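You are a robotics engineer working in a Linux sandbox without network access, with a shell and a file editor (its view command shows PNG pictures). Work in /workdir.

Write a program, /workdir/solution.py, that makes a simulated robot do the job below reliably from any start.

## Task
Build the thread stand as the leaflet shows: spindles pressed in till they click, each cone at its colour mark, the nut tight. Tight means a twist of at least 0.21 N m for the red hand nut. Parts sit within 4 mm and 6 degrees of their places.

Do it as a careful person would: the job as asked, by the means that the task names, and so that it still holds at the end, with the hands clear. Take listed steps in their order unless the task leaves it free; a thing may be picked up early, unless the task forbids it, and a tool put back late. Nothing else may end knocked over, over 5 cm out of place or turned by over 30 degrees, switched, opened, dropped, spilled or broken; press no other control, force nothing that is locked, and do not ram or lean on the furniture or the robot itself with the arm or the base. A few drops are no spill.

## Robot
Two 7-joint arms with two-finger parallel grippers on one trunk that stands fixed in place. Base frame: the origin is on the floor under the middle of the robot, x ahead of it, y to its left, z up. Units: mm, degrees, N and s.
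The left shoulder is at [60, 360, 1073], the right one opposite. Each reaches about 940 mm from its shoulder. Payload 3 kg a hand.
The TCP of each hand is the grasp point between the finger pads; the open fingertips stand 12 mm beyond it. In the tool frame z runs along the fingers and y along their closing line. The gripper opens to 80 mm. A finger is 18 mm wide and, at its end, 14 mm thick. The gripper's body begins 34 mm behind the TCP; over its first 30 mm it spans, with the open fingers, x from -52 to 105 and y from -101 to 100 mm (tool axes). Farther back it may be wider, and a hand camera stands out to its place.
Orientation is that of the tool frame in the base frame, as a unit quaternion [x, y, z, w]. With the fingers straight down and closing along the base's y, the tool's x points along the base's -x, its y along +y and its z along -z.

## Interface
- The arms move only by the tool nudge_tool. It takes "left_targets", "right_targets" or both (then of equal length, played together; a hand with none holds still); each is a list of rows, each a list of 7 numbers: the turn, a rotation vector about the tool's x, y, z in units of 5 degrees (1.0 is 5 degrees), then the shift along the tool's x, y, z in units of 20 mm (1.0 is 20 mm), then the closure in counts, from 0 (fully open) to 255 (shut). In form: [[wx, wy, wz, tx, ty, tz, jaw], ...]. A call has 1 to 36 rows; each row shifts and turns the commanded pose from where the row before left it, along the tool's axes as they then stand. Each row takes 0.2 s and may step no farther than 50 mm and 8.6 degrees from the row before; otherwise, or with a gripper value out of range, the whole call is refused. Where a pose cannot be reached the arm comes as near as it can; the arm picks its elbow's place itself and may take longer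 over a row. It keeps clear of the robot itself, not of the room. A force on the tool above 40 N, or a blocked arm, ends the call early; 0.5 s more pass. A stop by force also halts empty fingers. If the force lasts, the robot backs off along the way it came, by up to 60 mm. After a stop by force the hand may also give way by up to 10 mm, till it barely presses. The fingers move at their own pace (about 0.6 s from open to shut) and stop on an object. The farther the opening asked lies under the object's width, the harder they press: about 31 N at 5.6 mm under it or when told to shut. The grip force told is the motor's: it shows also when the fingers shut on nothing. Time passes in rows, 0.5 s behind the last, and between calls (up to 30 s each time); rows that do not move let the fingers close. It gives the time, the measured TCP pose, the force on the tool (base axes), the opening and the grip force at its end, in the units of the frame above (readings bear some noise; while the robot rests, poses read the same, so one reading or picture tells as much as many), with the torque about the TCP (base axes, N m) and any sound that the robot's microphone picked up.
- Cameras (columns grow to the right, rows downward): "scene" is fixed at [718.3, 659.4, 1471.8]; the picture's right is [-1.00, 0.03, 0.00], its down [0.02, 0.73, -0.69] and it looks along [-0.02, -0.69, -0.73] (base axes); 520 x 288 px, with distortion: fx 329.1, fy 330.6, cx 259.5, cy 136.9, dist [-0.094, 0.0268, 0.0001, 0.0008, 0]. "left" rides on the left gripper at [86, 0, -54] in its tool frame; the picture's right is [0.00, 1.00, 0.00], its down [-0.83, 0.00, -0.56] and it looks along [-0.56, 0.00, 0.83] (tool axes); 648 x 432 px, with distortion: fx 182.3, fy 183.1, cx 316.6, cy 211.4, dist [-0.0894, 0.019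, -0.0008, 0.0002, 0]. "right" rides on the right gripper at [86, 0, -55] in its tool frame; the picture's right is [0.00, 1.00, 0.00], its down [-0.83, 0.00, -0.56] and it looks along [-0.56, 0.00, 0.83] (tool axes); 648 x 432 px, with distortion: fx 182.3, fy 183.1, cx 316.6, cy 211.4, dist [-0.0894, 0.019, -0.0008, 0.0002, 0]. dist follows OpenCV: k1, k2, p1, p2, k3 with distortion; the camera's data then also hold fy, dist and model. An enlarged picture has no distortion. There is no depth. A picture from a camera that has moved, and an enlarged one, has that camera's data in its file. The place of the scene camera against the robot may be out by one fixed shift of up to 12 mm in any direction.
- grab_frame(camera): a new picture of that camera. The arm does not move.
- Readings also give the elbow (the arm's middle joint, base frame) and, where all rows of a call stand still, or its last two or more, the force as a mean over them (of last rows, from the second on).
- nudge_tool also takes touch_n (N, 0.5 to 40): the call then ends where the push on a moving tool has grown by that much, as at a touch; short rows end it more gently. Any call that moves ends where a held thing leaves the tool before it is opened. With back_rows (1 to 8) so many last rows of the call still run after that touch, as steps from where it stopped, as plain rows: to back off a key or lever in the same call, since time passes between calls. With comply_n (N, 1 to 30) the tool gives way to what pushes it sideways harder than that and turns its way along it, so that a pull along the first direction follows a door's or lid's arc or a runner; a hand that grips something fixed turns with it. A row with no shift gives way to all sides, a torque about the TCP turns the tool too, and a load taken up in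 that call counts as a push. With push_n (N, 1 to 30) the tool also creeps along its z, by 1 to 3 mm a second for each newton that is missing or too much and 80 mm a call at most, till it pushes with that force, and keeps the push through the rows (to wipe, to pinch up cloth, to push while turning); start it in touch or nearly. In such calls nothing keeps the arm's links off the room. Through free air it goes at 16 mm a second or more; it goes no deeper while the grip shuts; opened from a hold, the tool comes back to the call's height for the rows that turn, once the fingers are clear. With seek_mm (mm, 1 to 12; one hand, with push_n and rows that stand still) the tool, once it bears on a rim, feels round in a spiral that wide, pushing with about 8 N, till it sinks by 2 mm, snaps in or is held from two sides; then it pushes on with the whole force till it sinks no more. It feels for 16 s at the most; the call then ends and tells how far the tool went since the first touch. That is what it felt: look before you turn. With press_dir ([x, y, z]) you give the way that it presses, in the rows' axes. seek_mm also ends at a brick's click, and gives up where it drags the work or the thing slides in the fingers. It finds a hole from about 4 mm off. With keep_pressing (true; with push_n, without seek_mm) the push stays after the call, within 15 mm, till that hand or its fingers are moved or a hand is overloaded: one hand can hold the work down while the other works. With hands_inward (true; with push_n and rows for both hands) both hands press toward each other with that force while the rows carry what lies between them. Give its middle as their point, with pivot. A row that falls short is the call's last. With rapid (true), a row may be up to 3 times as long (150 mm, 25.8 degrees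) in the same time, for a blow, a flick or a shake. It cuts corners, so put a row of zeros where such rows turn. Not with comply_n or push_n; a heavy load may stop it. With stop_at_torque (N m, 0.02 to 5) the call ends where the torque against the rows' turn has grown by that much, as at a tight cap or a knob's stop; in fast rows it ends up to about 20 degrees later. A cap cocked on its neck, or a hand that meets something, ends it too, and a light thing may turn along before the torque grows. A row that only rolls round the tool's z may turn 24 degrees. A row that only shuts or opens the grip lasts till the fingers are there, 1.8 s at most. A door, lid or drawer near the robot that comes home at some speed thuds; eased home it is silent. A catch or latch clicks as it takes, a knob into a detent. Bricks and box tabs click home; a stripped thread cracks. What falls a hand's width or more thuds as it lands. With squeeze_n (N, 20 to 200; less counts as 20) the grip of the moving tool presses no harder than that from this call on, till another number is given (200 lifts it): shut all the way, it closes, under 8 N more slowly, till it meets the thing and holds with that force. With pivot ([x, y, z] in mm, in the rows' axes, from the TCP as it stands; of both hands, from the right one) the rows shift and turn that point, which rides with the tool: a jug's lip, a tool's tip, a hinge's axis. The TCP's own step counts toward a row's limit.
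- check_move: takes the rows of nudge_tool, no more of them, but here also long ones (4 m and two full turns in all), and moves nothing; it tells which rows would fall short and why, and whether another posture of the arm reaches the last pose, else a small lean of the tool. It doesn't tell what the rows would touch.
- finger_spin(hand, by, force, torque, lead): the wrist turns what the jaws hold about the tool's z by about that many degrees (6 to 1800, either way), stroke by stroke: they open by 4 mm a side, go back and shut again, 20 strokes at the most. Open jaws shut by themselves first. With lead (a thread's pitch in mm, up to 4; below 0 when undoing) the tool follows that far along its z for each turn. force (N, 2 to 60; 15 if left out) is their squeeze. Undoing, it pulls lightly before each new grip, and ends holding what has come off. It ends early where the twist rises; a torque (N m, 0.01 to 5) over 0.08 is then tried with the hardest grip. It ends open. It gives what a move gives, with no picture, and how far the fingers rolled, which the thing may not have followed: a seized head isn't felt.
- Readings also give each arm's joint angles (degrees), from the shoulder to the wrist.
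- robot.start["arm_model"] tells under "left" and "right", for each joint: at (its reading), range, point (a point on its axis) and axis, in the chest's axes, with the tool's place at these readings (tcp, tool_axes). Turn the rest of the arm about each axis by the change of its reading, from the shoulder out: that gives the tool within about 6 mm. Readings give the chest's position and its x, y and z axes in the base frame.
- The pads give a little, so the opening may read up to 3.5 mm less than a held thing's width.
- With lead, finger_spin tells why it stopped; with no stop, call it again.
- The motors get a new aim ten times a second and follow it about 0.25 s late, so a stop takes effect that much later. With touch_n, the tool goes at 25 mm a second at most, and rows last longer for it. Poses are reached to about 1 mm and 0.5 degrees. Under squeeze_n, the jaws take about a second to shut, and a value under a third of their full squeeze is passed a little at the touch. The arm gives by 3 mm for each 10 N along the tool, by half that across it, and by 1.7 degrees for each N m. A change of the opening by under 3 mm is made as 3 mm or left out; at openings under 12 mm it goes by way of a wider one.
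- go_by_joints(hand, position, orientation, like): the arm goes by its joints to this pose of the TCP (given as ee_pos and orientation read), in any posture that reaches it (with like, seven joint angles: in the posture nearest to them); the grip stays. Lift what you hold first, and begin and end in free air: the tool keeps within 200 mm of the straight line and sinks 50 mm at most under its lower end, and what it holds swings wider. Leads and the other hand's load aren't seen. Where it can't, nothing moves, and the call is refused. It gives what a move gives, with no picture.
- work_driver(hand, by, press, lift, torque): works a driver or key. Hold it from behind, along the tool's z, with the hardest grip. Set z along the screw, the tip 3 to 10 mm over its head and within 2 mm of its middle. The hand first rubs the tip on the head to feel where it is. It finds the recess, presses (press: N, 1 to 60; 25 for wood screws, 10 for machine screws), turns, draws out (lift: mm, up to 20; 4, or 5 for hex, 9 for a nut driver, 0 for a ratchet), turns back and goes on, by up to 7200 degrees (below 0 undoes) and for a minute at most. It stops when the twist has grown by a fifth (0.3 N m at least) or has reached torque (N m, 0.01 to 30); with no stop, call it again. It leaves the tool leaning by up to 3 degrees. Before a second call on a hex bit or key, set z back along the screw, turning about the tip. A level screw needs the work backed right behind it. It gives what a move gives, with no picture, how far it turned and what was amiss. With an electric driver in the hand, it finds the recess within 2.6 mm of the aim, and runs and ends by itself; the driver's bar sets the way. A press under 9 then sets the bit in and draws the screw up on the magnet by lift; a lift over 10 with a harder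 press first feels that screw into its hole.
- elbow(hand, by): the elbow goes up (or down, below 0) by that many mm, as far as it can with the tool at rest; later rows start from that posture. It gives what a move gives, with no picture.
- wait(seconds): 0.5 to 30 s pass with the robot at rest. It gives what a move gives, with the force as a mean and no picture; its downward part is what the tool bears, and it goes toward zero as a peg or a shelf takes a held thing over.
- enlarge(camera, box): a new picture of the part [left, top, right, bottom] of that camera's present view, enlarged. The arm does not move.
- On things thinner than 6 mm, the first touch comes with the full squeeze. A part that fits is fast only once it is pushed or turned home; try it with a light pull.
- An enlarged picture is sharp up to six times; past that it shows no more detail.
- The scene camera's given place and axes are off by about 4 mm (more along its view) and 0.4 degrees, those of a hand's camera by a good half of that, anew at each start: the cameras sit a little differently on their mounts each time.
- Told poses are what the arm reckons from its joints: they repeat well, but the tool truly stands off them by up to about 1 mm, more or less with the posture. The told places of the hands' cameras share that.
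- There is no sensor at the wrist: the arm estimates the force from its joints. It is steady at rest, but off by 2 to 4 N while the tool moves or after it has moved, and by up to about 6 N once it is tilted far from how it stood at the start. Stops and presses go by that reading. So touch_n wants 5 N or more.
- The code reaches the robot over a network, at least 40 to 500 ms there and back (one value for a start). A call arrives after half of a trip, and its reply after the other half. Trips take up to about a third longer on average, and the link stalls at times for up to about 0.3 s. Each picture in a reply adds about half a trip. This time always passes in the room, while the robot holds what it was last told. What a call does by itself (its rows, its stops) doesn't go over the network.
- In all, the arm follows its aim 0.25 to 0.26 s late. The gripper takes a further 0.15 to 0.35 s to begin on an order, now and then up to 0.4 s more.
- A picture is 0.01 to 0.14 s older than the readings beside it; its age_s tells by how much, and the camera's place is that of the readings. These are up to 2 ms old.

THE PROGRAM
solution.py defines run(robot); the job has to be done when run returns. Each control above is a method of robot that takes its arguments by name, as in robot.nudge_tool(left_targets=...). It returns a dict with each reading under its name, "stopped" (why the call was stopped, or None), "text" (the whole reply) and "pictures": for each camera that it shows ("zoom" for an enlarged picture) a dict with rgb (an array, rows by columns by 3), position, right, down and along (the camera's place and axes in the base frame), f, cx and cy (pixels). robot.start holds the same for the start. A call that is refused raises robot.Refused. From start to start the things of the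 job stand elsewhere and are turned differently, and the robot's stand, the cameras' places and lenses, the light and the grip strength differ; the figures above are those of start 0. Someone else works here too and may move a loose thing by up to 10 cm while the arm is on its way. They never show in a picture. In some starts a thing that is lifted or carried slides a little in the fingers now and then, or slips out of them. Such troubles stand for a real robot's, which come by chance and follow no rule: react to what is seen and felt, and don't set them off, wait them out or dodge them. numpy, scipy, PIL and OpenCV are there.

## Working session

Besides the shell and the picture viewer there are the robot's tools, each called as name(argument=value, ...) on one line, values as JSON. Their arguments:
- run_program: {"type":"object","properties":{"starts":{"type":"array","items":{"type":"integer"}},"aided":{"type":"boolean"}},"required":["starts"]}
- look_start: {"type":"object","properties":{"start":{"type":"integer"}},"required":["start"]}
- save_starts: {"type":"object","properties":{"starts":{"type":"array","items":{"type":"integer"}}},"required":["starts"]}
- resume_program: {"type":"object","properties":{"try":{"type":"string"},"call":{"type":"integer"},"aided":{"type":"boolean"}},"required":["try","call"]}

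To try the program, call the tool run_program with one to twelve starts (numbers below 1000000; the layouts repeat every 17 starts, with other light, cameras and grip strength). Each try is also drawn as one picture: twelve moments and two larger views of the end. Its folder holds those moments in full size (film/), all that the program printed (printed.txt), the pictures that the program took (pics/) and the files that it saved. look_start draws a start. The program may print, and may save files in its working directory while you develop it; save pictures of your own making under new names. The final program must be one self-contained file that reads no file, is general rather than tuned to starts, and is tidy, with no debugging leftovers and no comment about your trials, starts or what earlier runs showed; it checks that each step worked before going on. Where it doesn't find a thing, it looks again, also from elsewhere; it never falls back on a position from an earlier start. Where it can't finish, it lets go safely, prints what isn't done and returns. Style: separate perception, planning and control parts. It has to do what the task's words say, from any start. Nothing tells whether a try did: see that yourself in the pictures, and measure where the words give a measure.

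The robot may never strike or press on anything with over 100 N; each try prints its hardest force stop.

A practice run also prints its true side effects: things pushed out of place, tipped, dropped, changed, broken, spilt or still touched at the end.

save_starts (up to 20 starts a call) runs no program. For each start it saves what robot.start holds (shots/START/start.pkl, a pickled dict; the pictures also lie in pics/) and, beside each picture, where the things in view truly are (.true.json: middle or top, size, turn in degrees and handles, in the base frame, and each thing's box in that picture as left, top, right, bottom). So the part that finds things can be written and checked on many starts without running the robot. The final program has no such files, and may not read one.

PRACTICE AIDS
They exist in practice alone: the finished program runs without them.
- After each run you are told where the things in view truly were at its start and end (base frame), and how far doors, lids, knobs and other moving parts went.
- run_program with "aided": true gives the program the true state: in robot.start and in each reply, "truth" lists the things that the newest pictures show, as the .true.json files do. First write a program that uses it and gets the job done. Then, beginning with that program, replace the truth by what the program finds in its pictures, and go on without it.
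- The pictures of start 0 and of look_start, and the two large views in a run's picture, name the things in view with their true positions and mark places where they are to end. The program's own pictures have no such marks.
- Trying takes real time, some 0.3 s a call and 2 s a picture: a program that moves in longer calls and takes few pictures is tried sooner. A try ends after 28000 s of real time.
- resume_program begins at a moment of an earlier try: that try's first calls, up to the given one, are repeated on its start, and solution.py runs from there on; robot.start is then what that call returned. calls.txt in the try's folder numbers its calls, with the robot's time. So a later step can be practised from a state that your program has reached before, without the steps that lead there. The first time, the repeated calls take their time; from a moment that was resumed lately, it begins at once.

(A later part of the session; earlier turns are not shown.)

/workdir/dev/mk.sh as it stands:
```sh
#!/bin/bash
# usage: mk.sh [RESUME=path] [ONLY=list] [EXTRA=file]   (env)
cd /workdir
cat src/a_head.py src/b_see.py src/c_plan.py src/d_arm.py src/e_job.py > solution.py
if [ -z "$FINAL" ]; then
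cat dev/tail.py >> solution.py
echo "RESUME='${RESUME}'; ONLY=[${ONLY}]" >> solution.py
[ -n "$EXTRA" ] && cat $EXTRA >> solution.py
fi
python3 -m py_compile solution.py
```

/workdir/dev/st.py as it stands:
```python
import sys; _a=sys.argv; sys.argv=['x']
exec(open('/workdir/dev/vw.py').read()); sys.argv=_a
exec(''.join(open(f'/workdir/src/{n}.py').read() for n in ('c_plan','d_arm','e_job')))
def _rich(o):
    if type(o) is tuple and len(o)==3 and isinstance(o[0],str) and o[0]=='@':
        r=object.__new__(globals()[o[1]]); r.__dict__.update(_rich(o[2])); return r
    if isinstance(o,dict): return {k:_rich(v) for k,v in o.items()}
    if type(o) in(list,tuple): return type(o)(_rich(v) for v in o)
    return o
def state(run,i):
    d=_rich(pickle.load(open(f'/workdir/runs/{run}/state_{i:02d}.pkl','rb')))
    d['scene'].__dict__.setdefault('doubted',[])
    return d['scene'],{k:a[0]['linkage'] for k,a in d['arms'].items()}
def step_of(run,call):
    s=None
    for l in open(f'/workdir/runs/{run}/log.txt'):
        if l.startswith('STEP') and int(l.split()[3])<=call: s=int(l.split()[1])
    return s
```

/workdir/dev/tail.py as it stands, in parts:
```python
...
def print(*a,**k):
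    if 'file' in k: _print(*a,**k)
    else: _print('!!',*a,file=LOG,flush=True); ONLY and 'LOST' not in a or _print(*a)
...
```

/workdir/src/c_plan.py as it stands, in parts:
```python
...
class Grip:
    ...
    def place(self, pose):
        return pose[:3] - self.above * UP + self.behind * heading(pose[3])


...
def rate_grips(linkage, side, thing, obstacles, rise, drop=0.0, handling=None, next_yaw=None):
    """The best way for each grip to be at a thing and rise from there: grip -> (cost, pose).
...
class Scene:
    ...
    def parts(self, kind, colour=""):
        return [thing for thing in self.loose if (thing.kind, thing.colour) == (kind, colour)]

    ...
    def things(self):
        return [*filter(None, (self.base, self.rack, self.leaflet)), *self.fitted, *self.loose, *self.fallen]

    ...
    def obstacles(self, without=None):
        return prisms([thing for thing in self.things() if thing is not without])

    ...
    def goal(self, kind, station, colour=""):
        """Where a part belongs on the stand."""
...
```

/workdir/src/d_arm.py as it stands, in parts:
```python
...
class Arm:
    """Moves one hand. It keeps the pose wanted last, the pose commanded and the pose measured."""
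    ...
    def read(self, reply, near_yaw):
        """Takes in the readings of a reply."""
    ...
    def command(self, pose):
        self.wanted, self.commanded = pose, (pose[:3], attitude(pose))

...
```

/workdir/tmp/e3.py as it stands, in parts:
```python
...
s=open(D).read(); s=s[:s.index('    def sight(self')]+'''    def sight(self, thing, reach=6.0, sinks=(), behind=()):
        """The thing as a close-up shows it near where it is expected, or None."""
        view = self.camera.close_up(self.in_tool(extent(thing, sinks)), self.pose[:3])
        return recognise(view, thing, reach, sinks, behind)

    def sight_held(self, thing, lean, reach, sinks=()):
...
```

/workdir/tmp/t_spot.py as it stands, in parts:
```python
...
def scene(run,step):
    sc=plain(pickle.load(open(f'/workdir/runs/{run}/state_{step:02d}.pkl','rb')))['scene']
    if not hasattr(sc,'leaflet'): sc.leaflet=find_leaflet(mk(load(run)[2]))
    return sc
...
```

View /workdir/tmp/m.png

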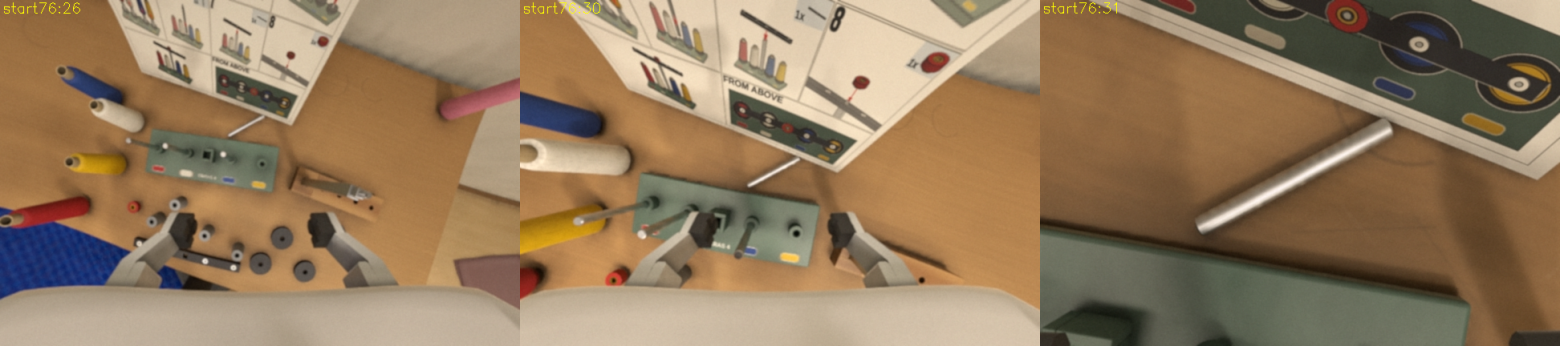

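```bash
cd /workdir && cat > tmp/x2.py <<'E'
_l0=_load
def _load(robot,blob):
    b,i=_l0(robot,blob)
    for a in b.arms.values():
        a.read(robot.start,0.0); a.command(a.pose); a.opening=round(a.gap)
    b.scene.parts('cone','yellow')[0].place=np.array([571.,-279,740])
    return b,i
Arm.wound=property(lambda s: s.cramped)
E
RESUME=/workdir/runs/038_start73/state_12.pkl ONLY=12,13 EXTRA=tmp/x2.py dev/mk.sh
```

```text
(no output)
```

resume_program(try="038_start73", call=355, aided=true)

```text
start 73: the program ran to its end; ended at 990 s after 68 calls; force stops 0; side effects: none; picture: runs/041_start73/film.png
truly, at the start (base frame, mm): stand base middle [779.0, 26.0, 762.0], turned -89.0 degrees; black cone plate middle [591.0, -207.0, 745.0], turned -108.0 degrees; cone holder middle [637.0, 86.0, 757.0], turned -98.0 degrees; red thread cone middle [712.0, 318.0, 794.0], turned -122.0 degrees; black cone plate middle [612.0, -326.0, 745.0], turned -71.0 degrees; cone holder middle [660.0, 24.0, 757.0], turned -96.0 degrees; white thread cone middle [843.0, 252.0, 794.0], turned -101.0 degrees; black cone plate middle [708.0, -222.0, 745.0], turned -94.0 degrees; cone holder middle [655.0, -44.0, 757.0], turned -83.0 degrees; blue thread cone middle [924.0, 318.0, 794.0], turned -71.0 degrees; black cone plate middle [770.0, -321.0, 745.0], turned -98.0 degrees; cone holder middle [623.0, -127.0, 757.0], turned -105.0 degrees; yellow thread cone middle [697.0, 235.0, 794.0], turned -94.0 degrees; square mast middle [850.0, -263.0, 851.0], turned -83.0 degrees; thread guide bar middle [559.0, 28.0, 746.0], turned -94.0 degrees; spindle middle [855.0, -308.0, 795.0], turned -83.0 degrees
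truly, at the end (base frame, mm): stand base middle [779.0, 26.0, 762.0], turned -89.0 degrees; black cone plate middle [785.0, 151.0, 777.0], turned -106.0 degrees; cone holder middle [786.0, 78.0, 799.0], turned -66.0 degrees; red thread cone middle [712.0, 318.0, 794.0], turned -122.0 degrees; black cone plate middle [789.0, -98.0, 777.0], turned -5.0 degrees; cone holder middle [785.0, 151.0, 799.0], turned -80.0 degrees; white thread cone middle [843.0, 252.0, 794.0], turned -101.0 degrees; black cone plate middle [788.0, -26.0, 777.0], turned -70.0 degrees; cone holder middle [788.0, -25.0, 799.0], turned -77.0 degrees; blue thread cone middle [789.0, -25.0, 836.0], turned -100.0 degrees; black cone plate middle [786.0, 78.0, 777.0], turned -102.0 degrees; yellow thread cone middle [791.0, -96.0, 836.0], turned 30.0 degrees; square mast middle [850.0, -263.0, 851.0], turned -83.0 degrees; thread guide bar middle [559.0, 28.0, 746.0], turned -94.0 degrees; spindle middle [788.0, -25.0, 806.0], turned -68.0 degrees; spindle middle [784.0, 150.0, 806.0], turned -52.0 degrees
```

```bash
cd /workdir && head -44 runs/041_start73/log.txt | cut -c1-190
```

```text
STEP 12 calls 0 time 0
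==== ('cone', -124.0, 'yellow')
PICK yellow cone [ 571. -279.  740.] Grip(side='right', lean=20, behind=0, above=88) [ 571. -279.  828.   10.   20.] -> [789.2 -97.7 870.   21.2  20. ]
    1 r grip 56 56.1 [ 549.3 -273.4  896.3  -16.    45. ] F [ 1.3 -2.6 -2.4] T -0.04 
    2 r [ 571.  -279.   876.7   10.    20. ] e [-0.2  0.6  0.2 -0.2 -0. ] F [ 0.6 -1.7 -1.3] T -0.01 g 56.1 q27,-32,-142,-25  
  survey 0 s0 p0 h0 c4 m1 b1 n1
  see 1 yellow cone [ 571.2 -278.1  740. ] d [-0.5 -0.5  0. ] yaw 0.0 q 0.81 [([571.0, -279.0], [740.0, 848.0], 15.0, 0)]
    5 r [ 570.7 -278.7  876.7   10.    20. ] e [ 0.1  0.3  0.3 -0.2 -0. ] F [ 0.6 -1.8 -1.4] T -0.01 g 56.1 q27,-32,-142,-25  
    6 r [ 570.7 -278.7  828.    10.    20. ] e [-0.1 -0.4  0.  -0.2  0.1] F [ 0.6 -1.3 -1.5] T -0.01 g 56.1 q30,-22,-136,-19 touch 
    7 r grip 0.0 41.2 [ 570.5 -279.1  828.1    9.7   20.2] F [ 0.8 -1.  -1.9] T -0.01 
    8 r [ 570.7 -278.7  838.1   10.    20. ] e [-0.4 -0.  -0.3 -0.2  0.2] F [ 0.2 -0.4 -2.6] T -0.22 g 41.2 q29,-24,-136,-20  
    9 r [ 743.3 -115.6  986.    21.2   20.1] e [-156.1 -147.5  -39.7  -10.1    0.5] F [-0.6 -2.  -2.7] T 0.02 g 41.2 q21,-20,-164,-32  ['right hand out of reach, approached as far as the arm
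!! Trying again: the hand was stopped on its way.
NOTE put back
    10 r [ 570.7 -278.7  838.1   10.    20. ] e [-0.6  0.8  0.6 -0.1  0. ] F [-1.1 -2.  -2.5] T 0.0 g 40.8 q29,-19,-146,-20  
    11 r [ 570.7 -278.7  826.    10.    20. ] e [-0.3  0.4  2.9 -0.1  0. ] F [ 0.5 -0.9 -2.3] T -0.05 g 40.8 q30,-18,-145,-18 touch ["stopped in row 7 (right hand): touch; cmd lies on the ro
    12 r [ 570.7 -278.7  826.    10.    20. ] e [-0.4  0.4  2.9 -0.1  0. ] F [-0.2 -1.6 -2. ] T 0.0 g 40.8 q30,-18,-145,-18 touch ["stopped in row 4 (right hand): touch; cmd lies on the row'
    13 r grip 56 55.8 [ 570.3 -278.4  828.9    9.9   20. ] F [ 0.  -1.1 -2.4] T -0.01 
    14 r [ 509.8 -289.4  876.7   10.    20. ] e [ 0.1  0.7 -0.8 -0.1  0. ] F [ 0.8 -1.4 -2.3] T 0.04 g 55.8 q16,-25,-149,-18  
    15 r grip 69.8 69.8 [ 509.8 -289.2  875.7    9.9   20. ] F [ 0.  -0.9 -1.7] T 0.01 
    16 r [ 509.8 -289.2 1100.     9.9   20. ] e [  -0.7   -0.5 -116.3   -0.1    0. ] F [-0.4 -1.9 -1.9] T -0.18 g 69.8 q8,-53,-163,-32  ['right hand out of reach, approached as far as the ar
    17 r [ 509.8 -289.2 1100.     9.9   40. ] e [  -0.3   -0.4 -116.1    0.3   -3.4] F [ 0.6 -1.8 -1.8] T -0.07 g 69.8 q5,-160,-130,-12  ['right hand out of reach, approached as far as the a
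NOTE posture right [12.6, 4.4, -0.3, 116.9, -9.7, 34.4, -160.7] [ 0.1  0.5  0.6 -0.2  0.2]
    19 r [ 488.6 -283.1 1010.   -16.1   45. ] e [-0.1  0.5  0.  -0.1 -0.1] F [ 1.5 -1.6 -1.4] T -0.03 g 69.8 q-29,39,-68,-1  
    20 r grip 80.0 79.8 [ 488.5 -282.6 1010.1  -16.    44.9] F [ 1.2 -1.9 -1.8] T 0.0 
  survey 2 s0 p0 h0 c4 m1 b1 n1
    22 r [ 744.2    7.6 1030.    28.2   35. ] e [ 0.2  0.4 -0.5  0.   0. ] F [-0.8 -1.  -1.3] T -0.25 g 79.8 q44,54,-60,32  
    23 r grip 80.0 79.8 [ 744.4    7.9 1029.5   28.3   35. ] F [-0.8 -1.1 -1.4] T -0.25 
  survey 3 s0 p0 h0 c4 m1 b1 n1
    25 r [ 752.6 -110.9  925.    19.8   35. ] e [ 0.1  0.2 -0.4  0.1  0.1] F [ 0.7 -2.2 -1.6] T 0.04 g 79.8 q44,44,-73,20  
  see 4 yellow cone [789.2 -97.7 782. ] d None  q 0.25 []
RECOVER []
PICK yellow cone [ 570.9 -277.8  740. ] Grip(side='right', lean=20, behind=0, above=88) [ 570.9 -277.8  828.    10.    20. ] -> [789.2 -97.7 870.   21.2  20. ]
    27 r grip 56 55.8 [ 752.6 -110.6  925.    19.9   35.1] F [ 0.6 -2.7 -1.9] T 0.04 
    28 r [ 570.9 -277.8  876.7   10.    20. ] e [-0.7 -0.2  0.8  0.  -0.1] F [ 0.2 -1.  -1.3] T 0.15 g 55.8 q20,50,-62,12  
  survey 5 s0 p0 h0 c4 m1 b1 n1
  see 6 yellow cone [ 570.7 -278.2  740. ] d [-0.5 -0.5  0. ] yaw 0.0 q 0.81 [([570.0, -278.0], [740.0, 848.0], 18.0, 0)]
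    31 r [ 570.2 -278.6  876.7   10.    20. ] e [-0.3 -0.2  0.9  0.  -0.1] F [ 0.6 -0.9 -1.3] T 0.11 g 55.8 q20,50,-62,12  
    32 r [ 570.2 -278.6  828.    10.    20. ] e [-0.3 -0.1 -0.6  0.  -0.1] F [-0.6 -1.2 -2.2] T 0.17 g 55.8 q27,37,-80,10 touch 
    33 r grip 0.0 41.1 [ 569.9 -278.7  827.4   10.    19.9] F [ 0.  -0.6 -2.4] T 0.15 
    34 r [ 570.2 -278.6  837.4   10.    20. ] e [-0.1 -0.3 -0.2  0.  -0.1] F [ 0.6 -1.6 -3.8] T -0.16 g 41.1 q26,39,-77,10  
    35 r [ 743.2 -115.6  985.4   21.2   19.9] e [-0.7 -0.1  0.2  0.   0.1] F [ 0.4 -1.  -2.5] T -0.11 g 41.1 q41,54,-47,42  
  see 7 cone [  0.3  -0.  -87.4] d [-0.  -0.3  0. ] yaw -10.0 q 0.62 []
  held yellow thread cone true centre in hand frame [  0.4  -0.5 -33.6] model [  0.5  -0.  -33.4] tilt 0
```

```bash
cd /workdir && dev/mk.sh && rm -rf tmp/src_042 && cp -r src tmp/src_042
```

```text
(no output)
```

run_program(starts=[80,81,82,83,84,85,86,87,88,89,90,91], aided=true)

```text
start 80: the program ran to its end; ended at 1343 s after 576 calls; force stops 0; side effects: none; picture: runs/042_start80/film.png
truly, at the start (base frame, mm): stand base middle [777.0, 8.0, 762.0], turned -93.0 degrees; black cone plate middle [562.0, -176.0, 745.0], turned -93.0 degrees; cone holder middle [662.0, 145.0, 757.0], turned -88.0 degrees; red thread cone middle [646.0, 344.0, 794.0], turned -73.0 degrees; black cone plate middle [583.0, -281.0, 745.0], turned -71.0 degrees; cone holder middle [662.0, 77.0, 757.0], turned -106.0 degrees; white thread cone middle [805.0, 225.0, 794.0], turned -81.0 degrees; black cone plate middle [642.0, -177.0, 745.0], turned -88.0 degrees; cone holder middle [638.0, -36.0, 757.0], turned -71.0 degrees; blue thread cone middle [807.0, 319.0, 794.0], turned -93.0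 degrees; black cone plate middle [720.0, -335.0, 745.0], turned -76.0 degrees; cone holder middle [742.0, -192.0, 757.0], turned -74.0 degrees; yellow thread cone middle [689.0, 258.0, 794.0], turned -90.0 degrees; square mast middle [851.0, -211.0, 851.0], turned -95.0 degrees; thread guide bar middle [556.0, 35.0, 746.0], turned -90.0 degrees; spindle middle [847.0, -256.0, 795.0], turned -95.0 degrees
truly, at the end (base frame, mm): stand base middle [777.0, 8.0, 762.0], turned -93.0 degrees; black cone plate middle [792.0, 131.0, 777.0], turned -71.0 degrees; red thread cone middle [793.0, 130.0, 836.0], turned -36.0 degrees; black cone plate middle [780.0, -116.0, 777.0], turned -9.0 degrees; white thread cone middle [790.0, 58.0, 836.0], turned -94.0 degrees; black cone plate middle [783.0, -44.0, 777.0], turned -49.0 degrees; blue thread cone middle [782.0, -43.0, 836.0], turned 169.0 degrees; black cone plate middle [788.0, 59.0, 777.0], turned -45.0 degrees; yellow thread cone middle [781.0, -116.0, 836.0], turned -113.0 degrees; square mast middle [785.0, 7.0, 862.0], turned -91.0 degrees; thread guide bar middle [785.0, 7.0, 952.0], turned -92.0 degrees; red hand nut middle [785.0, 7.0, 966.0], turned 179.0 degrees; pin block middle [843.0, -301.0, 752.0], turned -95.0 degrees
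Trying again: the plate slipped out of the fingers.
Trying again: the holder is no longer where it was.
Trying again: the blue cone slipped out of the fingers.
Trying again: the blue cone slipped out of the fingers.

start 81: the program ran to its end; ended at 1271 s after 517 calls; force stops 0; side effects: none; picture: runs/042_start81/film.png
truly, at the start (base frame, mm): stand base middle [785.0, 22.0, 762.0], turned -83.0 degrees; black cone plate middle [597.0, -220.0, 745.0], turned -69.0 degrees; cone holder middle [665.0, 100.0, 757.0], turned -120.0 degrees; red thread cone middle [624.0, 354.0, 794.0], turned -78.0 degrees; black cone plate middle [608.0, -333.0, 745.0], turned -98.0 degrees; cone holder middle [657.0, 21.0, 757.0], turned -86.0 degrees; white thread cone middle [836.0, 232.0, 794.0], turned -87.0 degrees; black cone plate middle [702.0, -195.0, 745.0], turned -84.0 degrees; cone holder middle [650.0, -32.0, 757.0], turned -88.0 degrees; blue thread cone middle [830.0, 329.0, 794.0], turned -79.0 degrees; black cone plate middle [703.0, -318.0, 745.0], turned -65.0 degrees; cone holder middle [636.0, -120.0, 757.0], turned -109.0 degrees; yellow thread cone middle [725.0, 247.0, 794.0], turned -69.0 degrees; square mast middle [827.0, -224.0, 851.0], turned -78.0 degrees; thread guide bar middle [571.0, -28.0, 746.0], turned -84.0 degrees; spindle middle [836.0, -268.0, 795.0], turned -78.0 degrees
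truly, at the end (base frame, mm): stand base middle [785.0, 22.0, 762.0], turned -83.0 degrees; black cone plate middle [808.0, -100.0, 777.0], turned 8.0 degrees; red thread cone middle [777.0, 147.0, 836.0], turned -31.0 degrees; black cone plate middle [800.0, -28.0, 777.0], turned -111.0 degrees; white thread cone middle [787.0, 76.0, 836.0], turned -104.0 degrees; black cone plate middle [778.0, 146.0, 777.0], turned -82.0 degrees; blue thread cone middle [800.0, -28.0, 836.0], turned -111.0 degrees; black cone plate middle [787.0, 75.0, 777.0], turned -33.0 degrees; yellow thread cone middle [809.0, -99.0, 836.0], turned -131.0 degrees; square mast middle [793.0, 23.0, 862.0], turned -83.0 degrees; thread guide bar middle [793.0, 23.0, 952.0], turned -84.0 degrees; red hand nut middle [793.0, 23.0, 966.0], turned -154.0 degrees; pin block middle [845.0, -312.0, 752.0], turned -78.0 degrees

start 82: the program ran to its end; ended at 1505 s after 678 calls; force stops 0; side effects: none; picture: runs/042_start82/film.png
truly, at the start (base frame, mm): stand base middle [793.0, 6.0, 762.0], turned -102.0 degrees; black cone plate middle [650.0, -215.0, 745.0], turned -82.0 degrees; cone holder middle [622.0, 120.0, 757.0], turned -107.0 degrees; red thread cone middle [580.0, 308.0, 794.0], turned -101.0 degrees; black cone plate middle [634.0, -303.0, 745.0], turned -99.0 degrees; cone holder middle [632.0, 52.0, 757.0], turned -82.0 degrees; white thread cone middle [791.0, 246.0, 794.0], turned -113.0 degrees; black cone plate middle [730.0, -210.0, 745.0], turned -90.0 degrees; cone holder middle [672.0, -34.0, 757.0], turned -84.0 degrees; blue thread cone middle [701.0, 354.0, 794.0], turned -90.0 degrees; black cone plate middle [731.0, -338.0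, 745.0], turned -86.0 degrees; cone holder middle [660.0, -90.0, 757.0], turned -72.0 degrees; yellow thread cone middle [705.0, 224.0, 794.0], turned -78.0 degrees; square mast middle [894.0, -218.0, 851.0], turned -112.0 degrees; thread guide bar middle [565.0, -35.0, 746.0], turned -92.0 degrees; spindle middle [877.0, -259.0, 795.0], turned -112.0 degrees
truly, at the end (base frame, mm): stand base middle [793.0, 6.0, 762.0], turned -102.0 degrees; black cone plate middle [827.0, 126.0, 777.0], turned -54.0 degrees; red thread cone middle [826.0, 125.0, 836.0], turned -73.0 degrees; black cone plate middle [776.0, -117.0, 777.0], turned -9.0 degrees; white thread cone middle [813.0, 56.0, 836.0], turned -125.0 degrees; black cone plate middle [812.0, 56.0, 777.0], turned -77.0 degrees; blue thread cone middle [790.0, -45.0, 836.0], turned -117.0 degrees; black cone plate middle [790.0, -46.0, 777.0], turned -67.0 degrees; yellow thread cone middle [777.0, -117.0, 836.0], turned -100.0 degrees; square mast middle [801.0, 5.0, 862.0], turned -103.0 degrees; thread guide bar middle [800.0, 5.0, 952.0], turned -104.0 degrees; red hand nut middle [801.0, 5.0, 966.0], turned -158.0 degrees; pin block middle [859.0, -301.0, 752.0], turned -112.0 degrees
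Trying again: the spindle slipped out of the fingers.
Trying again: the fingers did not close on the spindle.
Trying again: the plate slipped out of the fingers.

start 83: the program ran to its end; ended at 1266 s after 503 calls; force stops 0; side effects: none; picture: runs/042_start83/film.png
truly, at the start (base frame, mm): stand base middle [761.0, 22.0, 762.0], turned -92.0 degrees; black cone plate middle [577.0, -202.0, 745.0], turned -106.0 degrees; cone holder middle [660.0, 128.0, 757.0], turned -100.0 degrees; red thread cone middle [617.0, 332.0, 794.0], turned -68.0 degrees; black cone plate middle [634.0, -306.0, 745.0], turned -115.0 degrees; cone holder middle [662.0, 55.0, 757.0], turned -91.0 degrees; white thread cone middle [796.0, 241.0, 794.0], turned -89.0 degrees; black cone plate middle [698.0, -217.0, 745.0], turned -111.0 degrees; cone holder middle [664.0, -50.0, 757.0], turned -112.0 degrees; blue thread cone middle [781.0, 328.0, 794.0], turned -125.0 degrees; black cone plate middle [738.0, -314.0, 745.0], turned -90.0 degrees; cone holder middle [650.0, -123.0, 757.0], turned -71.0 degrees; yellow thread cone middle [698.0, 228.0, 794.0], turned -88.0 degrees; square mast middle [850.0, -242.0, 851.0], turned -100.0 degrees; thread guide bar middle [562.0, 65.0, 746.0], turned -96.0 degrees; spindle middle [842.0, -286.0, 795.0], turned -100.0 degrees
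truly, at the end (base frame, mm): stand base middle [761.0, 22.0, 762.0], turned -92.0 degrees; black cone plate middle [774.0, 146.0, 777.0], turned -79.0 degrees; red thread cone middle [772.0, 144.0, 836.0], turned -36.0 degrees; black cone plate middle [772.0, 74.0, 777.0], turned -98.0 degrees; white thread cone middle [773.0, 74.0, 836.0], turned -100.0 degrees; black cone plate middle [766.0, -101.0, 777.0], turned -53.0 degrees; blue thread cone middle [769.0, -29.0, 836.0], turned -152.0 degrees; yellow thread cone middle [767.0, -102.0, 836.0], turned -107.0 degrees; square mast middle [769.0, 22.0, 862.0], turned -91.0 degrees; thread guide bar middle [769.0, 23.0, 952.0], turned -93.0 degrees; red hand nut middle [769.0, 22.0, 966.0], turned 163.0 degrees; pin block middle [834.0, -330.0, 752.0], turned -100.0 degrees

start 84: the program ran to its end; ended at 1241 s after 481 calls; force stops 0; side effects: none; picture: runs/042_start84/film.png
truly, at the start (base frame, mm): stand base middle [760.0, 21.0, 762.0], turned -92.0 degrees; black cone plate middle [641.0, -209.0, 745.0], turned -80.0 degrees; cone holder middle [602.0, -2.0, 757.0], turned -74.0 degrees; red thread cone middle [686.0, 323.0, 794.0], turned -97.0 degrees; black cone plate middle [575.0, -311.0, 745.0], turned -107.0 degrees; cone holder middle [642.0, 92.0, 757.0], turned -92.0 degrees; white thread cone middle [794.0, 256.0, 794.0], turned -97.0 degrees; black cone plate middle [736.0, -201.0, 745.0], turned -90.0 degrees; cone holder middle [657.0, -16.0, 757.0], turned -87.0 degrees; blue thread cone middle [816.0, 363.0, 794.0], turned -101.0 degrees; black cone plate middle [728.0, -300.0, 745.0], turned -82.0 degrees; cone holder middle [618.0, -93.0, 757.0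], turned -66.0 degrees; yellow thread cone middle [721.0, 237.0, 794.0], turned -92.0 degrees; square mast middle [842.0, -226.0, 851.0], turned -84.0 degrees; thread guide bar middle [551.0, -28.0, 746.0], turned -90.0 degrees; spindle middle [847.0, -270.0, 795.0], turned -84.0 degrees
truly, at the end (base frame, mm): stand base middle [760.0, 21.0, 762.0], turned -92.0 degrees; black cone plate middle [774.0, 145.0, 777.0], turned -52.0 degrees; red thread cone middle [686.0, 323.0, 794.0], turned -97.0 degrees; black cone plate middle [766.0, -32.0, 777.0], turned -84.0 degrees; cone holder middle [771.0, 73.0, 799.0], turned -64.0 degrees; white thread cone middle [794.0, 256.0, 794.0], turned -97.0 degrees; black cone plate middle [763.0, -104.0, 777.0], turned -81.0 degrees; cone holder middle [767.0, -32.0, 799.0], turned -65.0 degrees; blue thread cone middle [768.0, -32.0, 836.0], turned -128.0 degrees; black cone plate middle [771.0, 73.0, 777.0], turned -49.0 degrees; cone holder middle [774.0, 145.0, 799.0], turned -39.0 degrees; yellow thread cone middle [764.0, -102.0, 836.0], turned -114.0 degrees; square mast middle [842.0, -226.0, 851.0], turned -84.0 degrees; thread guide bar middle [551.0, -28.0, 746.0], turned -90.0 degrees; spindle middle [766.0, -32.0, 806.0], turned -111.0 degrees; spindle middle [771.0, 73.0, 806.0], turned -5.0 degrees
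Trying again: the plate is no longer where it was.
Trying again: no white cone is to be had.
Trying again: no white cone is to be had.
Trying again: no white cone is to be had.
LOST no white cone is to be had
<run_path>.Lost: no white cone is to be had

start 85: the program ran to its end; ended at 1199 s after 581 calls; force stops 0; side effects: none; picture: runs/042_start85/film.png
truly, at the start (base frame, mm): stand base middle [803.0, 13.0, 762.0], turned -90.0 degrees; black cone plate middle [626.0, -218.0, 745.0], turned -85.0 degrees; cone holder middle [660.0, 133.0, 757.0], turned -86.0 degrees; red thread cone middle [603.0, 299.0, 794.0], turned -64.0 degrees; black cone plate middle [636.0, -297.0, 745.0], turned -88.0 degrees; cone holder middle [709.0, 57.0, 757.0], turned -94.0 degrees; white thread cone middle [817.0, 243.0, 794.0], turned -86.0 degrees; black cone plate middle [732.0, -222.0, 745.0], turned -82.0 degrees; cone holder middle [663.0, -51.0, 757.0], turned -113.0 degrees; blue thread cone middle [832.0, 333.0, 794.0], turned -119.0 degrees; black cone plate middle [720.0, -304.0, 745.0], turned -96.0 degrees; cone holder middle [681.0, -120.0, 757.0], turned -111.0 degrees; yellow thread cone middle [684.0, 206.0, 794.0], turned -89.0 degrees; square mast middle [839.0, -237.0, 851.0], turned -98.0 degrees; thread guide bar middle [599.0, -5.0, 746.0], turned -97.0 degrees; spindle middle [833.0, -281.0, 795.0], turned -98.0 degrees
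truly, at the end (base frame, mm): stand base middle [803.0, 13.0, 762.0], turned -90.0 degrees; black cone plate middle [811.0, 137.0, 777.0], turned -57.0 degrees; red thread cone middle [811.0, 136.0, 836.0], turned -19.0 degrees; black cone plate middle [812.0, -111.0, 777.0], turned -18.0 degrees; white thread cone middle [813.0, 66.0, 836.0], turned -95.0 degrees; black cone plate middle [811.0, 65.0, 777.0], turned -46.0 degrees; blue thread cone middle [814.0, -39.0, 836.0], turned -148.0 degrees; black cone plate middle [812.0, -38.0, 777.0], turned -72.0 degrees; yellow thread cone middle [814.0, -110.0, 836.0], turned -111.0 degrees; square mast middle [811.0, 13.0, 862.0], turned -91.0 degrees; thread guide bar middle [811.0, 13.0, 952.0], turned -92.0 degrees; red hand nut middle [811.0, 13.0, 966.0], turned -136.0 degrees; pin block middle [827.0, -326.0, 752.0], turned -98.0 degrees
Trying again: the fingers did not close on the holder.

start 86: the program ran to its end; ended at 1238 s after 541 calls; force stops 0; side effects: none; picture: runs/042_start86/film.png
truly, at the start (base frame, mm): stand base middle [789.0, 7.0, 762.0], turned -91.0 degrees; black cone plate middle [577.0, -177.0, 745.0], turned -99.0 degrees; cone holder middle [609.0, 102.0, 757.0], turned -84.0 degrees; red thread cone middle [610.0, 306.0, 794.0], turned -113.0 degrees; black cone plate middle [623.0, -346.0, 745.0], turned -117.0 degrees; cone holder middle [682.0, 74.0, 757.0], turned -81.0 degrees; white thread cone middle [798.0, 247.0, 794.0], turned -89.0 degrees; black cone plate middle [659.0, -213.0, 745.0], turned -104.0 degrees; cone holder middle [694.0, -6.0, 757.0], turned -82.0 degrees; blue thread cone middle [767.0, 369.0, 794.0], turned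 -121.0 degrees; black cone plate middle [716.0, -305.0, 745.0], turned -121.0 degrees; cone holder middle [621.0, -65.0, 757.0], turned -95.0 degrees; yellow thread cone middle [698.0, 273.0, 794.0], turned -74.0 degrees; square mast middle [826.0, -202.0, 851.0], turned -79.0 degrees; thread guide bar middle [557.0, 12.0, 746.0], turned -87.0 degrees; spindle middle [835.0, -246.0, 795.0], turned -79.0 degrees
truly, at the end (base frame, mm): stand base middle [789.0, 7.0, 762.0], turned -91.0 degrees; black cone plate middle [801.0, 131.0, 777.0], turned -70.0 degrees; red thread cone middle [800.0, 130.0, 836.0], turned -70.0 degrees; black cone plate middle [795.0, -117.0, 777.0], turned -43.0 degrees; white thread cone middle [799.0, 58.0, 836.0], turned -98.0 degrees; black cone plate middle [799.0, 59.0, 777.0], turned -70.0 degrees; blue thread cone middle [797.0, -44.0, 836.0], turned -149.0 degrees; black cone plate middle [797.0, -45.0, 777.0], turned -97.0 degrees; yellow thread cone middle [796.0, -116.0, 836.0], turned -135.0 degrees; square mast middle [797.0, 7.0, 862.0], turned -89.0 degrees; thread guide bar middle [797.0, 7.0, 952.0], turned -93.0 degrees; red hand nut middle [797.0, 7.0, 966.0], turned -153.0 degrees; pin block middle [844.0, -291.0, 752.0], turned -79.0 degrees
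Trying again: the bar slipped out of the fingers.

start 87: the program ran to its end; ended at 1070 s after 495 calls; force stops 0; side effects: none; picture: runs/042_start87/film.png
truly, at the start (base frame, mm): stand base middle [777.0, 11.0, 762.0], turned -84.0 degrees; black cone plate middle [576.0, -209.0, 745.0], turned -101.0 degrees; cone holder middle [666.0, 103.0, 757.0], turned -100.0 degrees; red thread cone middle [603.0, 319.0, 794.0], turned -85.0 degrees; black cone plate middle [617.0, -327.0, 745.0], turned -99.0 degrees; cone holder middle [635.0, 45.0, 757.0], turned -87.0 degrees; white thread cone middle [791.0, 232.0, 794.0], turned -103.0 degrees; black cone plate middle [732.0, -203.0, 745.0], turned -94.0 degrees; cone holder middle [652.0, -40.0, 757.0], turned -65.0 degrees; blue thread cone middle [716.0, 315.0, 794.0], turned -104.0 degrees; black cone plate middle [750.0, -298.0, 745.0], turned -72.0 degrees; cone holder middle [638.0, -103.0, 757.0], turned -80.0 degrees; yellow thread cone middle [694.0, 225.0, 794.0], turned -92.0 degrees; square mast middle [875.0, -238.0, 851.0], turned -99.0 degrees; thread guide bar middle [574.0, 8.0, 746.0], turned -95.0 degrees; spindle middle [868.0, -283.0, 795.0], turned -99.0 degrees
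truly, at the end (base frame, mm): stand base middle [777.0, 11.0, 762.0], turned -84.0 degrees; black cone plate middle [772.0, 135.0, 777.0], turned -80.0 degrees; red thread cone middle [774.0, 136.0, 836.0], turned -33.0 degrees; black cone plate middle [791.0, -40.0, 777.0], turned -112.0 degrees; white thread cone middle [779.0, 65.0, 836.0], turned -116.0 degrees; black cone plate middle [799.0, -111.0, 777.0], turned -103.0 degrees; blue thread cone middle [790.0, -39.0, 836.0], turned -138.0 degrees; black cone plate middle [780.0, 64.0, 777.0], turned -41.0 degrees; yellow thread cone middle [799.0, -111.0, 836.0], turned -115.0 degrees; square mast middle [785.0, 12.0, 862.0], turned -81.0 degrees; thread guide bar middle [785.0, 12.0, 952.0], turned -82.0 degrees; red hand nut middle [785.0, 12.0, 966.0], turned 162.0 degrees; pin block middle [861.0, -327.0, 752.0], turned -99.0 degrees

start 88: the program ran to its end; ended at 1489 s after 651 calls; force stops 0; side effects: none; picture: runs/042_start88/film.png
truly, at the start (base frame, mm): stand base middle [822.0, -2.0, 762.0], turned -96.0 degrees; black cone plate middle [579.0, -196.0, 745.0], turned -99.0 degrees; cone holder middle [711.0, 118.0, 757.0], turned -76.0 degrees; red thread cone middle [732.0, 316.0, 794.0], turned -83.0 degrees; black cone plate middle [645.0, -307.0, 745.0], turned -101.0 degrees; cone holder middle [676.0, 25.0, 757.0], turned -72.0 degrees; white thread cone middle [881.0, 247.0, 794.0], turned -69.0 degrees; black cone plate middle [751.0, -220.0, 745.0], turned -86.0 degrees; cone holder middle [681.0, -33.0, 757.0], turned -97.0 degrees; blue thread cone middle [880.0, 343.0, 794.0], turned -67.0 degrees; black cone plate middle [727.0, -315.0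, 745.0], turned -94.0 degrees; cone holder middle [713.0, -129.0, 757.0], turned -91.0 degrees; yellow thread cone middle [779.0, 224.0, 794.0], turned -114.0 degrees; square mast middle [834.0, -248.0, 851.0], turned -91.0 degrees; thread guide bar middle [608.0, 19.0, 746.0], turned -84.0 degrees; spindle middle [833.0, -293.0, 795.0], turned -91.0 degrees
truly, at the end (base frame, mm): stand base middle [822.0, -2.0, 762.0], turned -96.0 degrees; black cone plate middle [843.0, 120.0, 777.0], turned -74.0 degrees; red thread cone middle [843.0, 120.0, 836.0], turned -43.0 degrees; black cone plate middle [825.0, -55.0, 777.0], turned -82.0 degrees; white thread cone middle [837.0, 49.0, 836.0], turned -79.0 degrees; black cone plate middle [836.0, 49.0, 777.0], turned -20.0 degrees; blue thread cone middle [828.0, -55.0, 836.0], turned -98.0 degrees; black cone plate middle [818.0, -126.0, 777.0], turned -28.0 degrees; yellow thread cone middle [819.0, -128.0, 836.0], turned -134.0 degrees; square mast middle [830.0, -3.0, 862.0], turned -97.0 degrees; thread guide bar middle [830.0, -3.0, 952.0], turned -97.0 degrees; red hand nut middle [830.0, -3.0, 966.0], turned -119.0 degrees; pin block middle [832.0, -338.0, 752.0], turned -91.0 degrees
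Trying again: the plate slipped out of the fingers.
Trying again: the plate slipped out of the fingers.
Trying again: the holder slipped out of the fingers.

start 89: the program ran to its end; ended at 1161 s after 551 calls; force stops 0; side effects: none; picture: runs/042_start89/film.png
truly, at the start (base frame, mm): stand base middle [816.0, 13.0, 762.0], turned -101.0 degrees; black cone plate middle [647.0, -214.0, 745.0], turned -83.0 degrees; cone holder middle [653.0, 155.0, 757.0], turned -119.0 degrees; red thread cone middle [615.0, 288.0, 794.0], turned -127.0 degrees; black cone plate middle [561.0, -272.0, 745.0], turned -100.0 degrees; cone holder middle [652.0, 92.0, 757.0], turned -92.0 degrees; white thread cone middle [896.0, 255.0, 794.0], turned -89.0 degrees; black cone plate middle [729.0, -223.0, 745.0], turned -97.0 degrees; cone holder middle [636.0, -4.0, 757.0], turned -63.0 degrees; blue thread cone middle [807.0, 350.0, 794.0], turned -96.0 degrees; black cone plate middle [725.0, -339.0, 745.0], turned -73.0 degrees; cone holder middle [623.0, -97.0, 757.0], turned -110.0 degrees; yellow thread cone middle [732.0, 264.0, 794.0], turned -70.0 degrees; square mast middle [811.0, -208.0, 851.0], turned -74.0 degrees; thread guide bar middle [563.0, -70.0, 746.0], turned -89.0 degrees; spindle middle [824.0, -251.0, 795.0], turned -74.0 degrees
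truly, at the end (base frame, mm): stand base middle [816.0, 13.0, 762.0], turned -101.0 degrees; black cone plate middle [847.0, 132.0, 777.0], turned -55.0 degrees; red thread cone middle [848.0, 133.0, 836.0], turned -99.0 degrees; black cone plate middle [834.0, 62.0, 777.0], turned -61.0 degrees; white thread cone middle [835.0, 60.0, 836.0], turned -105.0 degrees; black cone plate middle [802.0, -111.0, 777.0], turned -117.0 degrees; blue thread cone middle [816.0, -40.0, 836.0], turned -122.0 degrees; black cone plate middle [815.0, -40.0, 777.0], turned -43.0 degrees; yellow thread cone middle [802.0, -111.0, 836.0], turned -91.0 degrees; square mast middle [824.0, 11.0, 862.0], turned -12.0 degrees; thread guide bar middle [824.0, 11.0, 952.0], turned -102.0 degrees; red hand nut middle [824.0, 11.0, 966.0], turned -179.0 degrees; pin block middle [836.0, -295.0, 752.0], turned -74.0 degrees

start 90: the program ran to its end; ended at 1230 s after 576 calls; force stops 0; side effects: none; picture: runs/042_start90/film.png
truly, at the start (base frame, mm): stand base middle [779.0, 26.0, 762.0], turned -89.0 degrees; black cone plate middle [591.0, -207.0, 745.0], turned -108.0 degrees; cone holder middle [637.0, 85.0, 757.0], turned -98.0 degrees; red thread cone middle [712.0, 317.0, 794.0], turned -122.0 degrees; black cone plate middle [611.0, -326.0, 745.0], turned -71.0 degrees; cone holder middle [660.0, 24.0, 757.0], turned -96.0 degrees; white thread cone middle [843.0, 251.0, 794.0], turned -101.0 degrees; black cone plate middle [708.0, -222.0, 745.0], turned -94.0 degrees; cone holder middle [655.0, -45.0, 757.0], turned -83.0 degrees; blue thread cone middle [924.0, 318.0, 794.0], turned -71.0 degrees; black cone plate middle [770.0, -322.0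, 745.0], turned -98.0 degrees; cone holder middle [623.0, -127.0, 757.0], turned -105.0 degrees; yellow thread cone middle [697.0, 235.0, 794.0], turned -94.0 degrees; square mast middle [850.0, -264.0, 851.0], turned -83.0 degrees; thread guide bar middle [559.0, 27.0, 746.0], turned -94.0 degrees; spindle middle [855.0, -308.0, 795.0], turned -83.0 degrees
truly, at the end (base frame, mm): stand base middle [779.0, 26.0, 762.0], turned -89.0 degrees; black cone plate middle [784.0, 150.0, 777.0], turned -111.0 degrees; red thread cone middle [786.0, 151.0, 836.0], turned -71.0 degrees; black cone plate middle [789.0, -98.0, 777.0], turned 5.0 degrees; white thread cone middle [786.0, 79.0, 836.0], turned -110.0 degrees; black cone plate middle [788.0, -26.0, 777.0], turned -73.0 degrees; blue thread cone middle [790.0, -26.0, 836.0], turned -101.0 degrees; black cone plate middle [786.0, 78.0, 777.0], turned -102.0 degrees; yellow thread cone middle [788.0, -98.0, 836.0], turned -117.0 degrees; square mast middle [787.0, 25.0, 862.0], turned -88.0 degrees; thread guide bar middle [787.0, 25.0, 952.0], turned -90.0 degrees; red hand nut middle [787.0, 25.0, 966.0], turned 172.0 degrees; pin block middle [860.0, -353.0, 752.0], turned -83.0 degrees
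Trying again: the blue cone slipped out of the fingers.
Trying again: the blue cone slipped out of the fingers.
Trying again: the red cone slipped out of the fingers.

start 91: the program ran to its end; ended at 1327 s after 576 calls; force stops 0; side effects: none; picture: runs/042_start91/film.png
truly, at the start (base frame, mm): stand base middle [800.0, 20.0, 762.0], turned -93.0 degrees; black cone plate middle [607.0, -184.0, 745.0], turned -79.0 degrees; cone holder middle [575.0, 20.0, 757.0], turned -83.0 degrees; red thread cone middle [673.0, 363.0, 794.0], turned -62.0 degrees; black cone plate middle [598.0, -296.0, 745.0], turned -81.0 degrees; cone holder middle [680.0, 63.0, 757.0], turned -75.0 degrees; white thread cone middle [836.0, 249.0, 794.0], turned -61.0 degrees; black cone plate middle [730.0, -216.0, 745.0], turned -115.0 degrees; cone holder middle [669.0, -36.0, 757.0], turned -91.0 degrees; blue thread cone middle [791.0, 355.0, 794.0], turned -74.0 degrees; black cone plate middle [765.0, -331.0, 745.0], turned -121.0 degrees; cone holder middle [671.0, -99.0, 757.0], turned -90.0 degrees; yellow thread cone middle [727.0, 263.0, 794.0], turned -106.0 degrees; square mast middle [854.0, -234.0, 851.0], turned -89.0 degrees; thread guide bar middle [621.0, 8.0, 746.0], turned -90.0 degrees; spindle middle [855.0, -279.0, 795.0], turned -89.0 degrees
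truly, at the end (base frame, mm): stand base middle [800.0, 20.0, 762.0], turned -93.0 degrees; black cone plate middle [814.0, 143.0, 777.0], turned -42.0 degrees; red thread cone middle [815.0, 142.0, 836.0], turned -25.0 degrees; black cone plate middle [802.0, -105.0, 777.0], turned -16.0 degrees; white thread cone middle [812.0, 73.0, 836.0], turned -74.0 degrees; black cone plate middle [810.0, 71.0, 777.0], turned -47.0 degrees; blue thread cone middle [807.0, -34.0, 836.0], turned -102.0 degrees; black cone plate middle [806.0, -33.0, 777.0], turned -97.0 degrees; yellow thread cone middle [803.0, -105.0, 836.0], turned -129.0 degrees; square mast middle [808.0, 19.0, 862.0], turned -93.0 degrees; thread guide bar middle [808.0, 19.0, 952.0], turned -95.0 degrees; red hand nut middle [808.0, 19.0, 966.0], turned -149.0 degrees; pin block middle [856.0, -324.0, 752.0], turned -89.0 degrees
Trying again: the plate is no longer where it was.
```

```bash
cd /workdir && grep -n "survey\|NOTE\|!!\|====\|RECOVER\|PICK\|note" runs/042_start84/log.txt | cut -c1-200 | awk '/cone., -52/{f=1} f' | head -40; for d in runs/042_*; do echo -n "$(basename $d) postures $(grep -c 'NOTE posture' $d/log.txt) reach $(grep -c 'out of reach' $d/log.txt) first: "; grep -m3 survey $d/log.txt | tail -1; done; cat > tmp/q6.py <<'E'
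exec(open('/workdir/dev/st.py').read())
sc,L=state('042_start84',14)
for t in sc.things():
    if t.kind in('cone','mast','nut','bar','base','leaflet','rack'): print(t.name,t.place,round(t.yaw),t in sc.fitted)
th=sc.parts('cone','white')
g=sc.goal('cone',52,'white')
for side,l in L.items():
    r=rate_grips(l,side,g.thing,sc.obstacles(),g.mouth-g.thing.place[2]+45,g.drop)
    print(side,'release',[(k.lean,k.above,round(v[0],1)) for k,v in r.items()])
    for t in th:
        r=rate_grips(l,side,t,sc.obstacles(t),70)
        print(side,'pick',[(k.lean,k.above,round(v[0],1)) for k,v in r.items()])
E
python3 tmp/q6.py
```

```text
388:==== ('cone', -52.0, 'blue')
389:PICK blue cone [815.6 364.1 740. ] Grip(side='left', lean=20, behind=0, above=88) [815.6 364.1 828.    0.   20. ] -> [766.7 -31.9 870.  -27.2  20. ]
392:  survey 88 s0 p0 h0 c2 m1 b1 n1
409:==== ('cone', 52.0, 'white')
410:!! Trying again: no white cone is to be had.
413:  survey 93 s0 p0 h0 c1 m1 b1 n1
416:  survey 94 s0 p0 h0 c1 m1 b1 n1
420:  survey 95 s0 p0 h0 c1 m1 b1 n1
424:  survey 96 s0 p0 h0 c1 m1 b1 n1
428:  survey 97 s0 p0 h0 c1 m1 b1 n1
432:  survey 98 s0 p0 h0 c1 m1 b1 n1
435:  survey 99 s0 p0 h0 c1 m1 b1 n1
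439:  survey 100 s0 p0 h0 c1 m1 b1 n1
443:  survey 101 s0 p0 h0 c1 m1 b1 n1
446:  survey 102 s0 p0 h0 c1 m1 b1 n1
450:  survey 103 s0 p0 h0 c1 m1 b1 n1
451:RECOVER []
452:!! Trying again: no white cone is to be had.
456:  survey 104 s0 p0 h0 c1 m1 b1 n1
459:  survey 105 s0 p0 h0 c1 m1 b1 n1
463:  survey 106 s0 p0 h0 c1 m1 b1 n1
467:  survey 107 s0 p0 h0 c1 m1 b1 n1
471:  survey 108 s0 p0 h0 c1 m1 b1 n1
475:  survey 109 s0 p0 h0 c1 m1 b1 n1
478:  survey 110 s0 p0 h0 c1 m1 b1 n1
482:  survey 111 s0 p0 h0 c1 m1 b1 n1
486:  survey 112 s0 p0 h0 c1 m1 b1 n1
489:  survey 113 s0 p0 h0 c1 m1 b1 n1
493:  survey 114 s0 p0 h0 c1 m1 b1 n1
494:RECOVER []
495:!! Trying again: no white cone is to be had.
499:  survey 115 s0 p0 h0 c1 m1 b1 n1
502:  survey 116 s0 p0 h0 c1 m1 b1 n1
506:  survey 117 s0 p0 h0 c1 m1 b1 n1
510:  survey 118 s0 p0 h0 c1 m1 b1 n1
514:  survey 119 s0 p0 h0 c1 m1 b1 n1
518:  survey 120 s0 p0 h0 c1 m1 b1 n1
521:  survey 121 s0 p0 h0 c1 m1 b1 n1
525:  survey 122 s0 p0 h0 c1 m1 b1 n1
529:  survey 123 s0 p0 h0 c1 m1 b1 n1
042_start80 postures 0 reach 0 first:   survey 4 s6 p4 h4 c4 m0 b1 n1
042_start81 postures 1 reach 0 first:   survey 4 s6 p4 h4 c3 m0 b1 n1
042_start82 postures 3 reach 0 first:   survey 4 s4 p4 h4 c4 m0 b1 n1
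042_start83 postures 0 reach 0 first:   survey 4 s4 p4 h4 c4 m0 b1 n1
042_start84 postures 1 reach 0 first:   survey 4 s4 p4 h4 c3 m0 b1 n1
042_start85 postures 0 reach 0 first:   survey 4 s4 p4 h4 c4 m0 b1 n0
042_start86 postures 1 reach 0 first:   survey 4 s5 p4 h4 c4 m0 b1 n1
042_start87 postures 0 reach 0 first:   survey 4 s4 p4 h4 c4 m0 b1 n1
042_start88 postures 3 reach 0 first:   survey 4 s5 p4 h4 c4 m0 b1 n1
042_start89 postures 2 reach 0 first:   survey 4 s4 p4 h4 c4 m0 b1 n1
042_start90 postures 1 reach 2 first:   survey 4 s5 p4 h4 c4 m0 b1 n1
042_start91 postures 1 reach 0 first:   survey 4 s4 p4 h4 c4 m0 b1 n1
base [760.78  20.37 740.  ] -2 False
rack [ 853.53 -315.04  740.  ] 6 False
leaflet [938.05 147.87 740.  ] -12 False
yellow cone [ 763.66 -102.7   782.  ] -2 True
blue cone [766.78 -31.58 782.  ] -2 True
red cone [687.17 322.95 740.  ] 0 False
nut [624.75 181.33 740.  ] 0 False
bar [552.64 -28.35 740.  ] 1 False
mast [ 843.81 -225.34  745.  ] 6 False
left release [(20, 88, np.float64(0.0)), (20, 98, np.float64(0.5)), (25, 88, np.float64(0.0)), (25, 98, np.float64(0.5)), (30, 88, np.float64(0.0)), (30, 98, np.float64(0.5)), (35, 88, np.float64(0.0)), (35, 98, np.float64(0.5)), (40, 88, np.float64(0.0)), (40, 98, np.float64(0.5))]
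right release [(20, 88, np.float64(0.0)), (20, 98, np.float64(0.5)), (25, 88, np.float64(0.0)), (25, 98, np.float64(0.5)), (30, 88, np.float64(0.0)), (30, 98, np.float64(0.5)), (35, 88, np.float64(0.0)), (35, 98, np.float64(0.5)), (40, 88, np.float64(0.5)), (40, 98, np.float64(0.6))]
```

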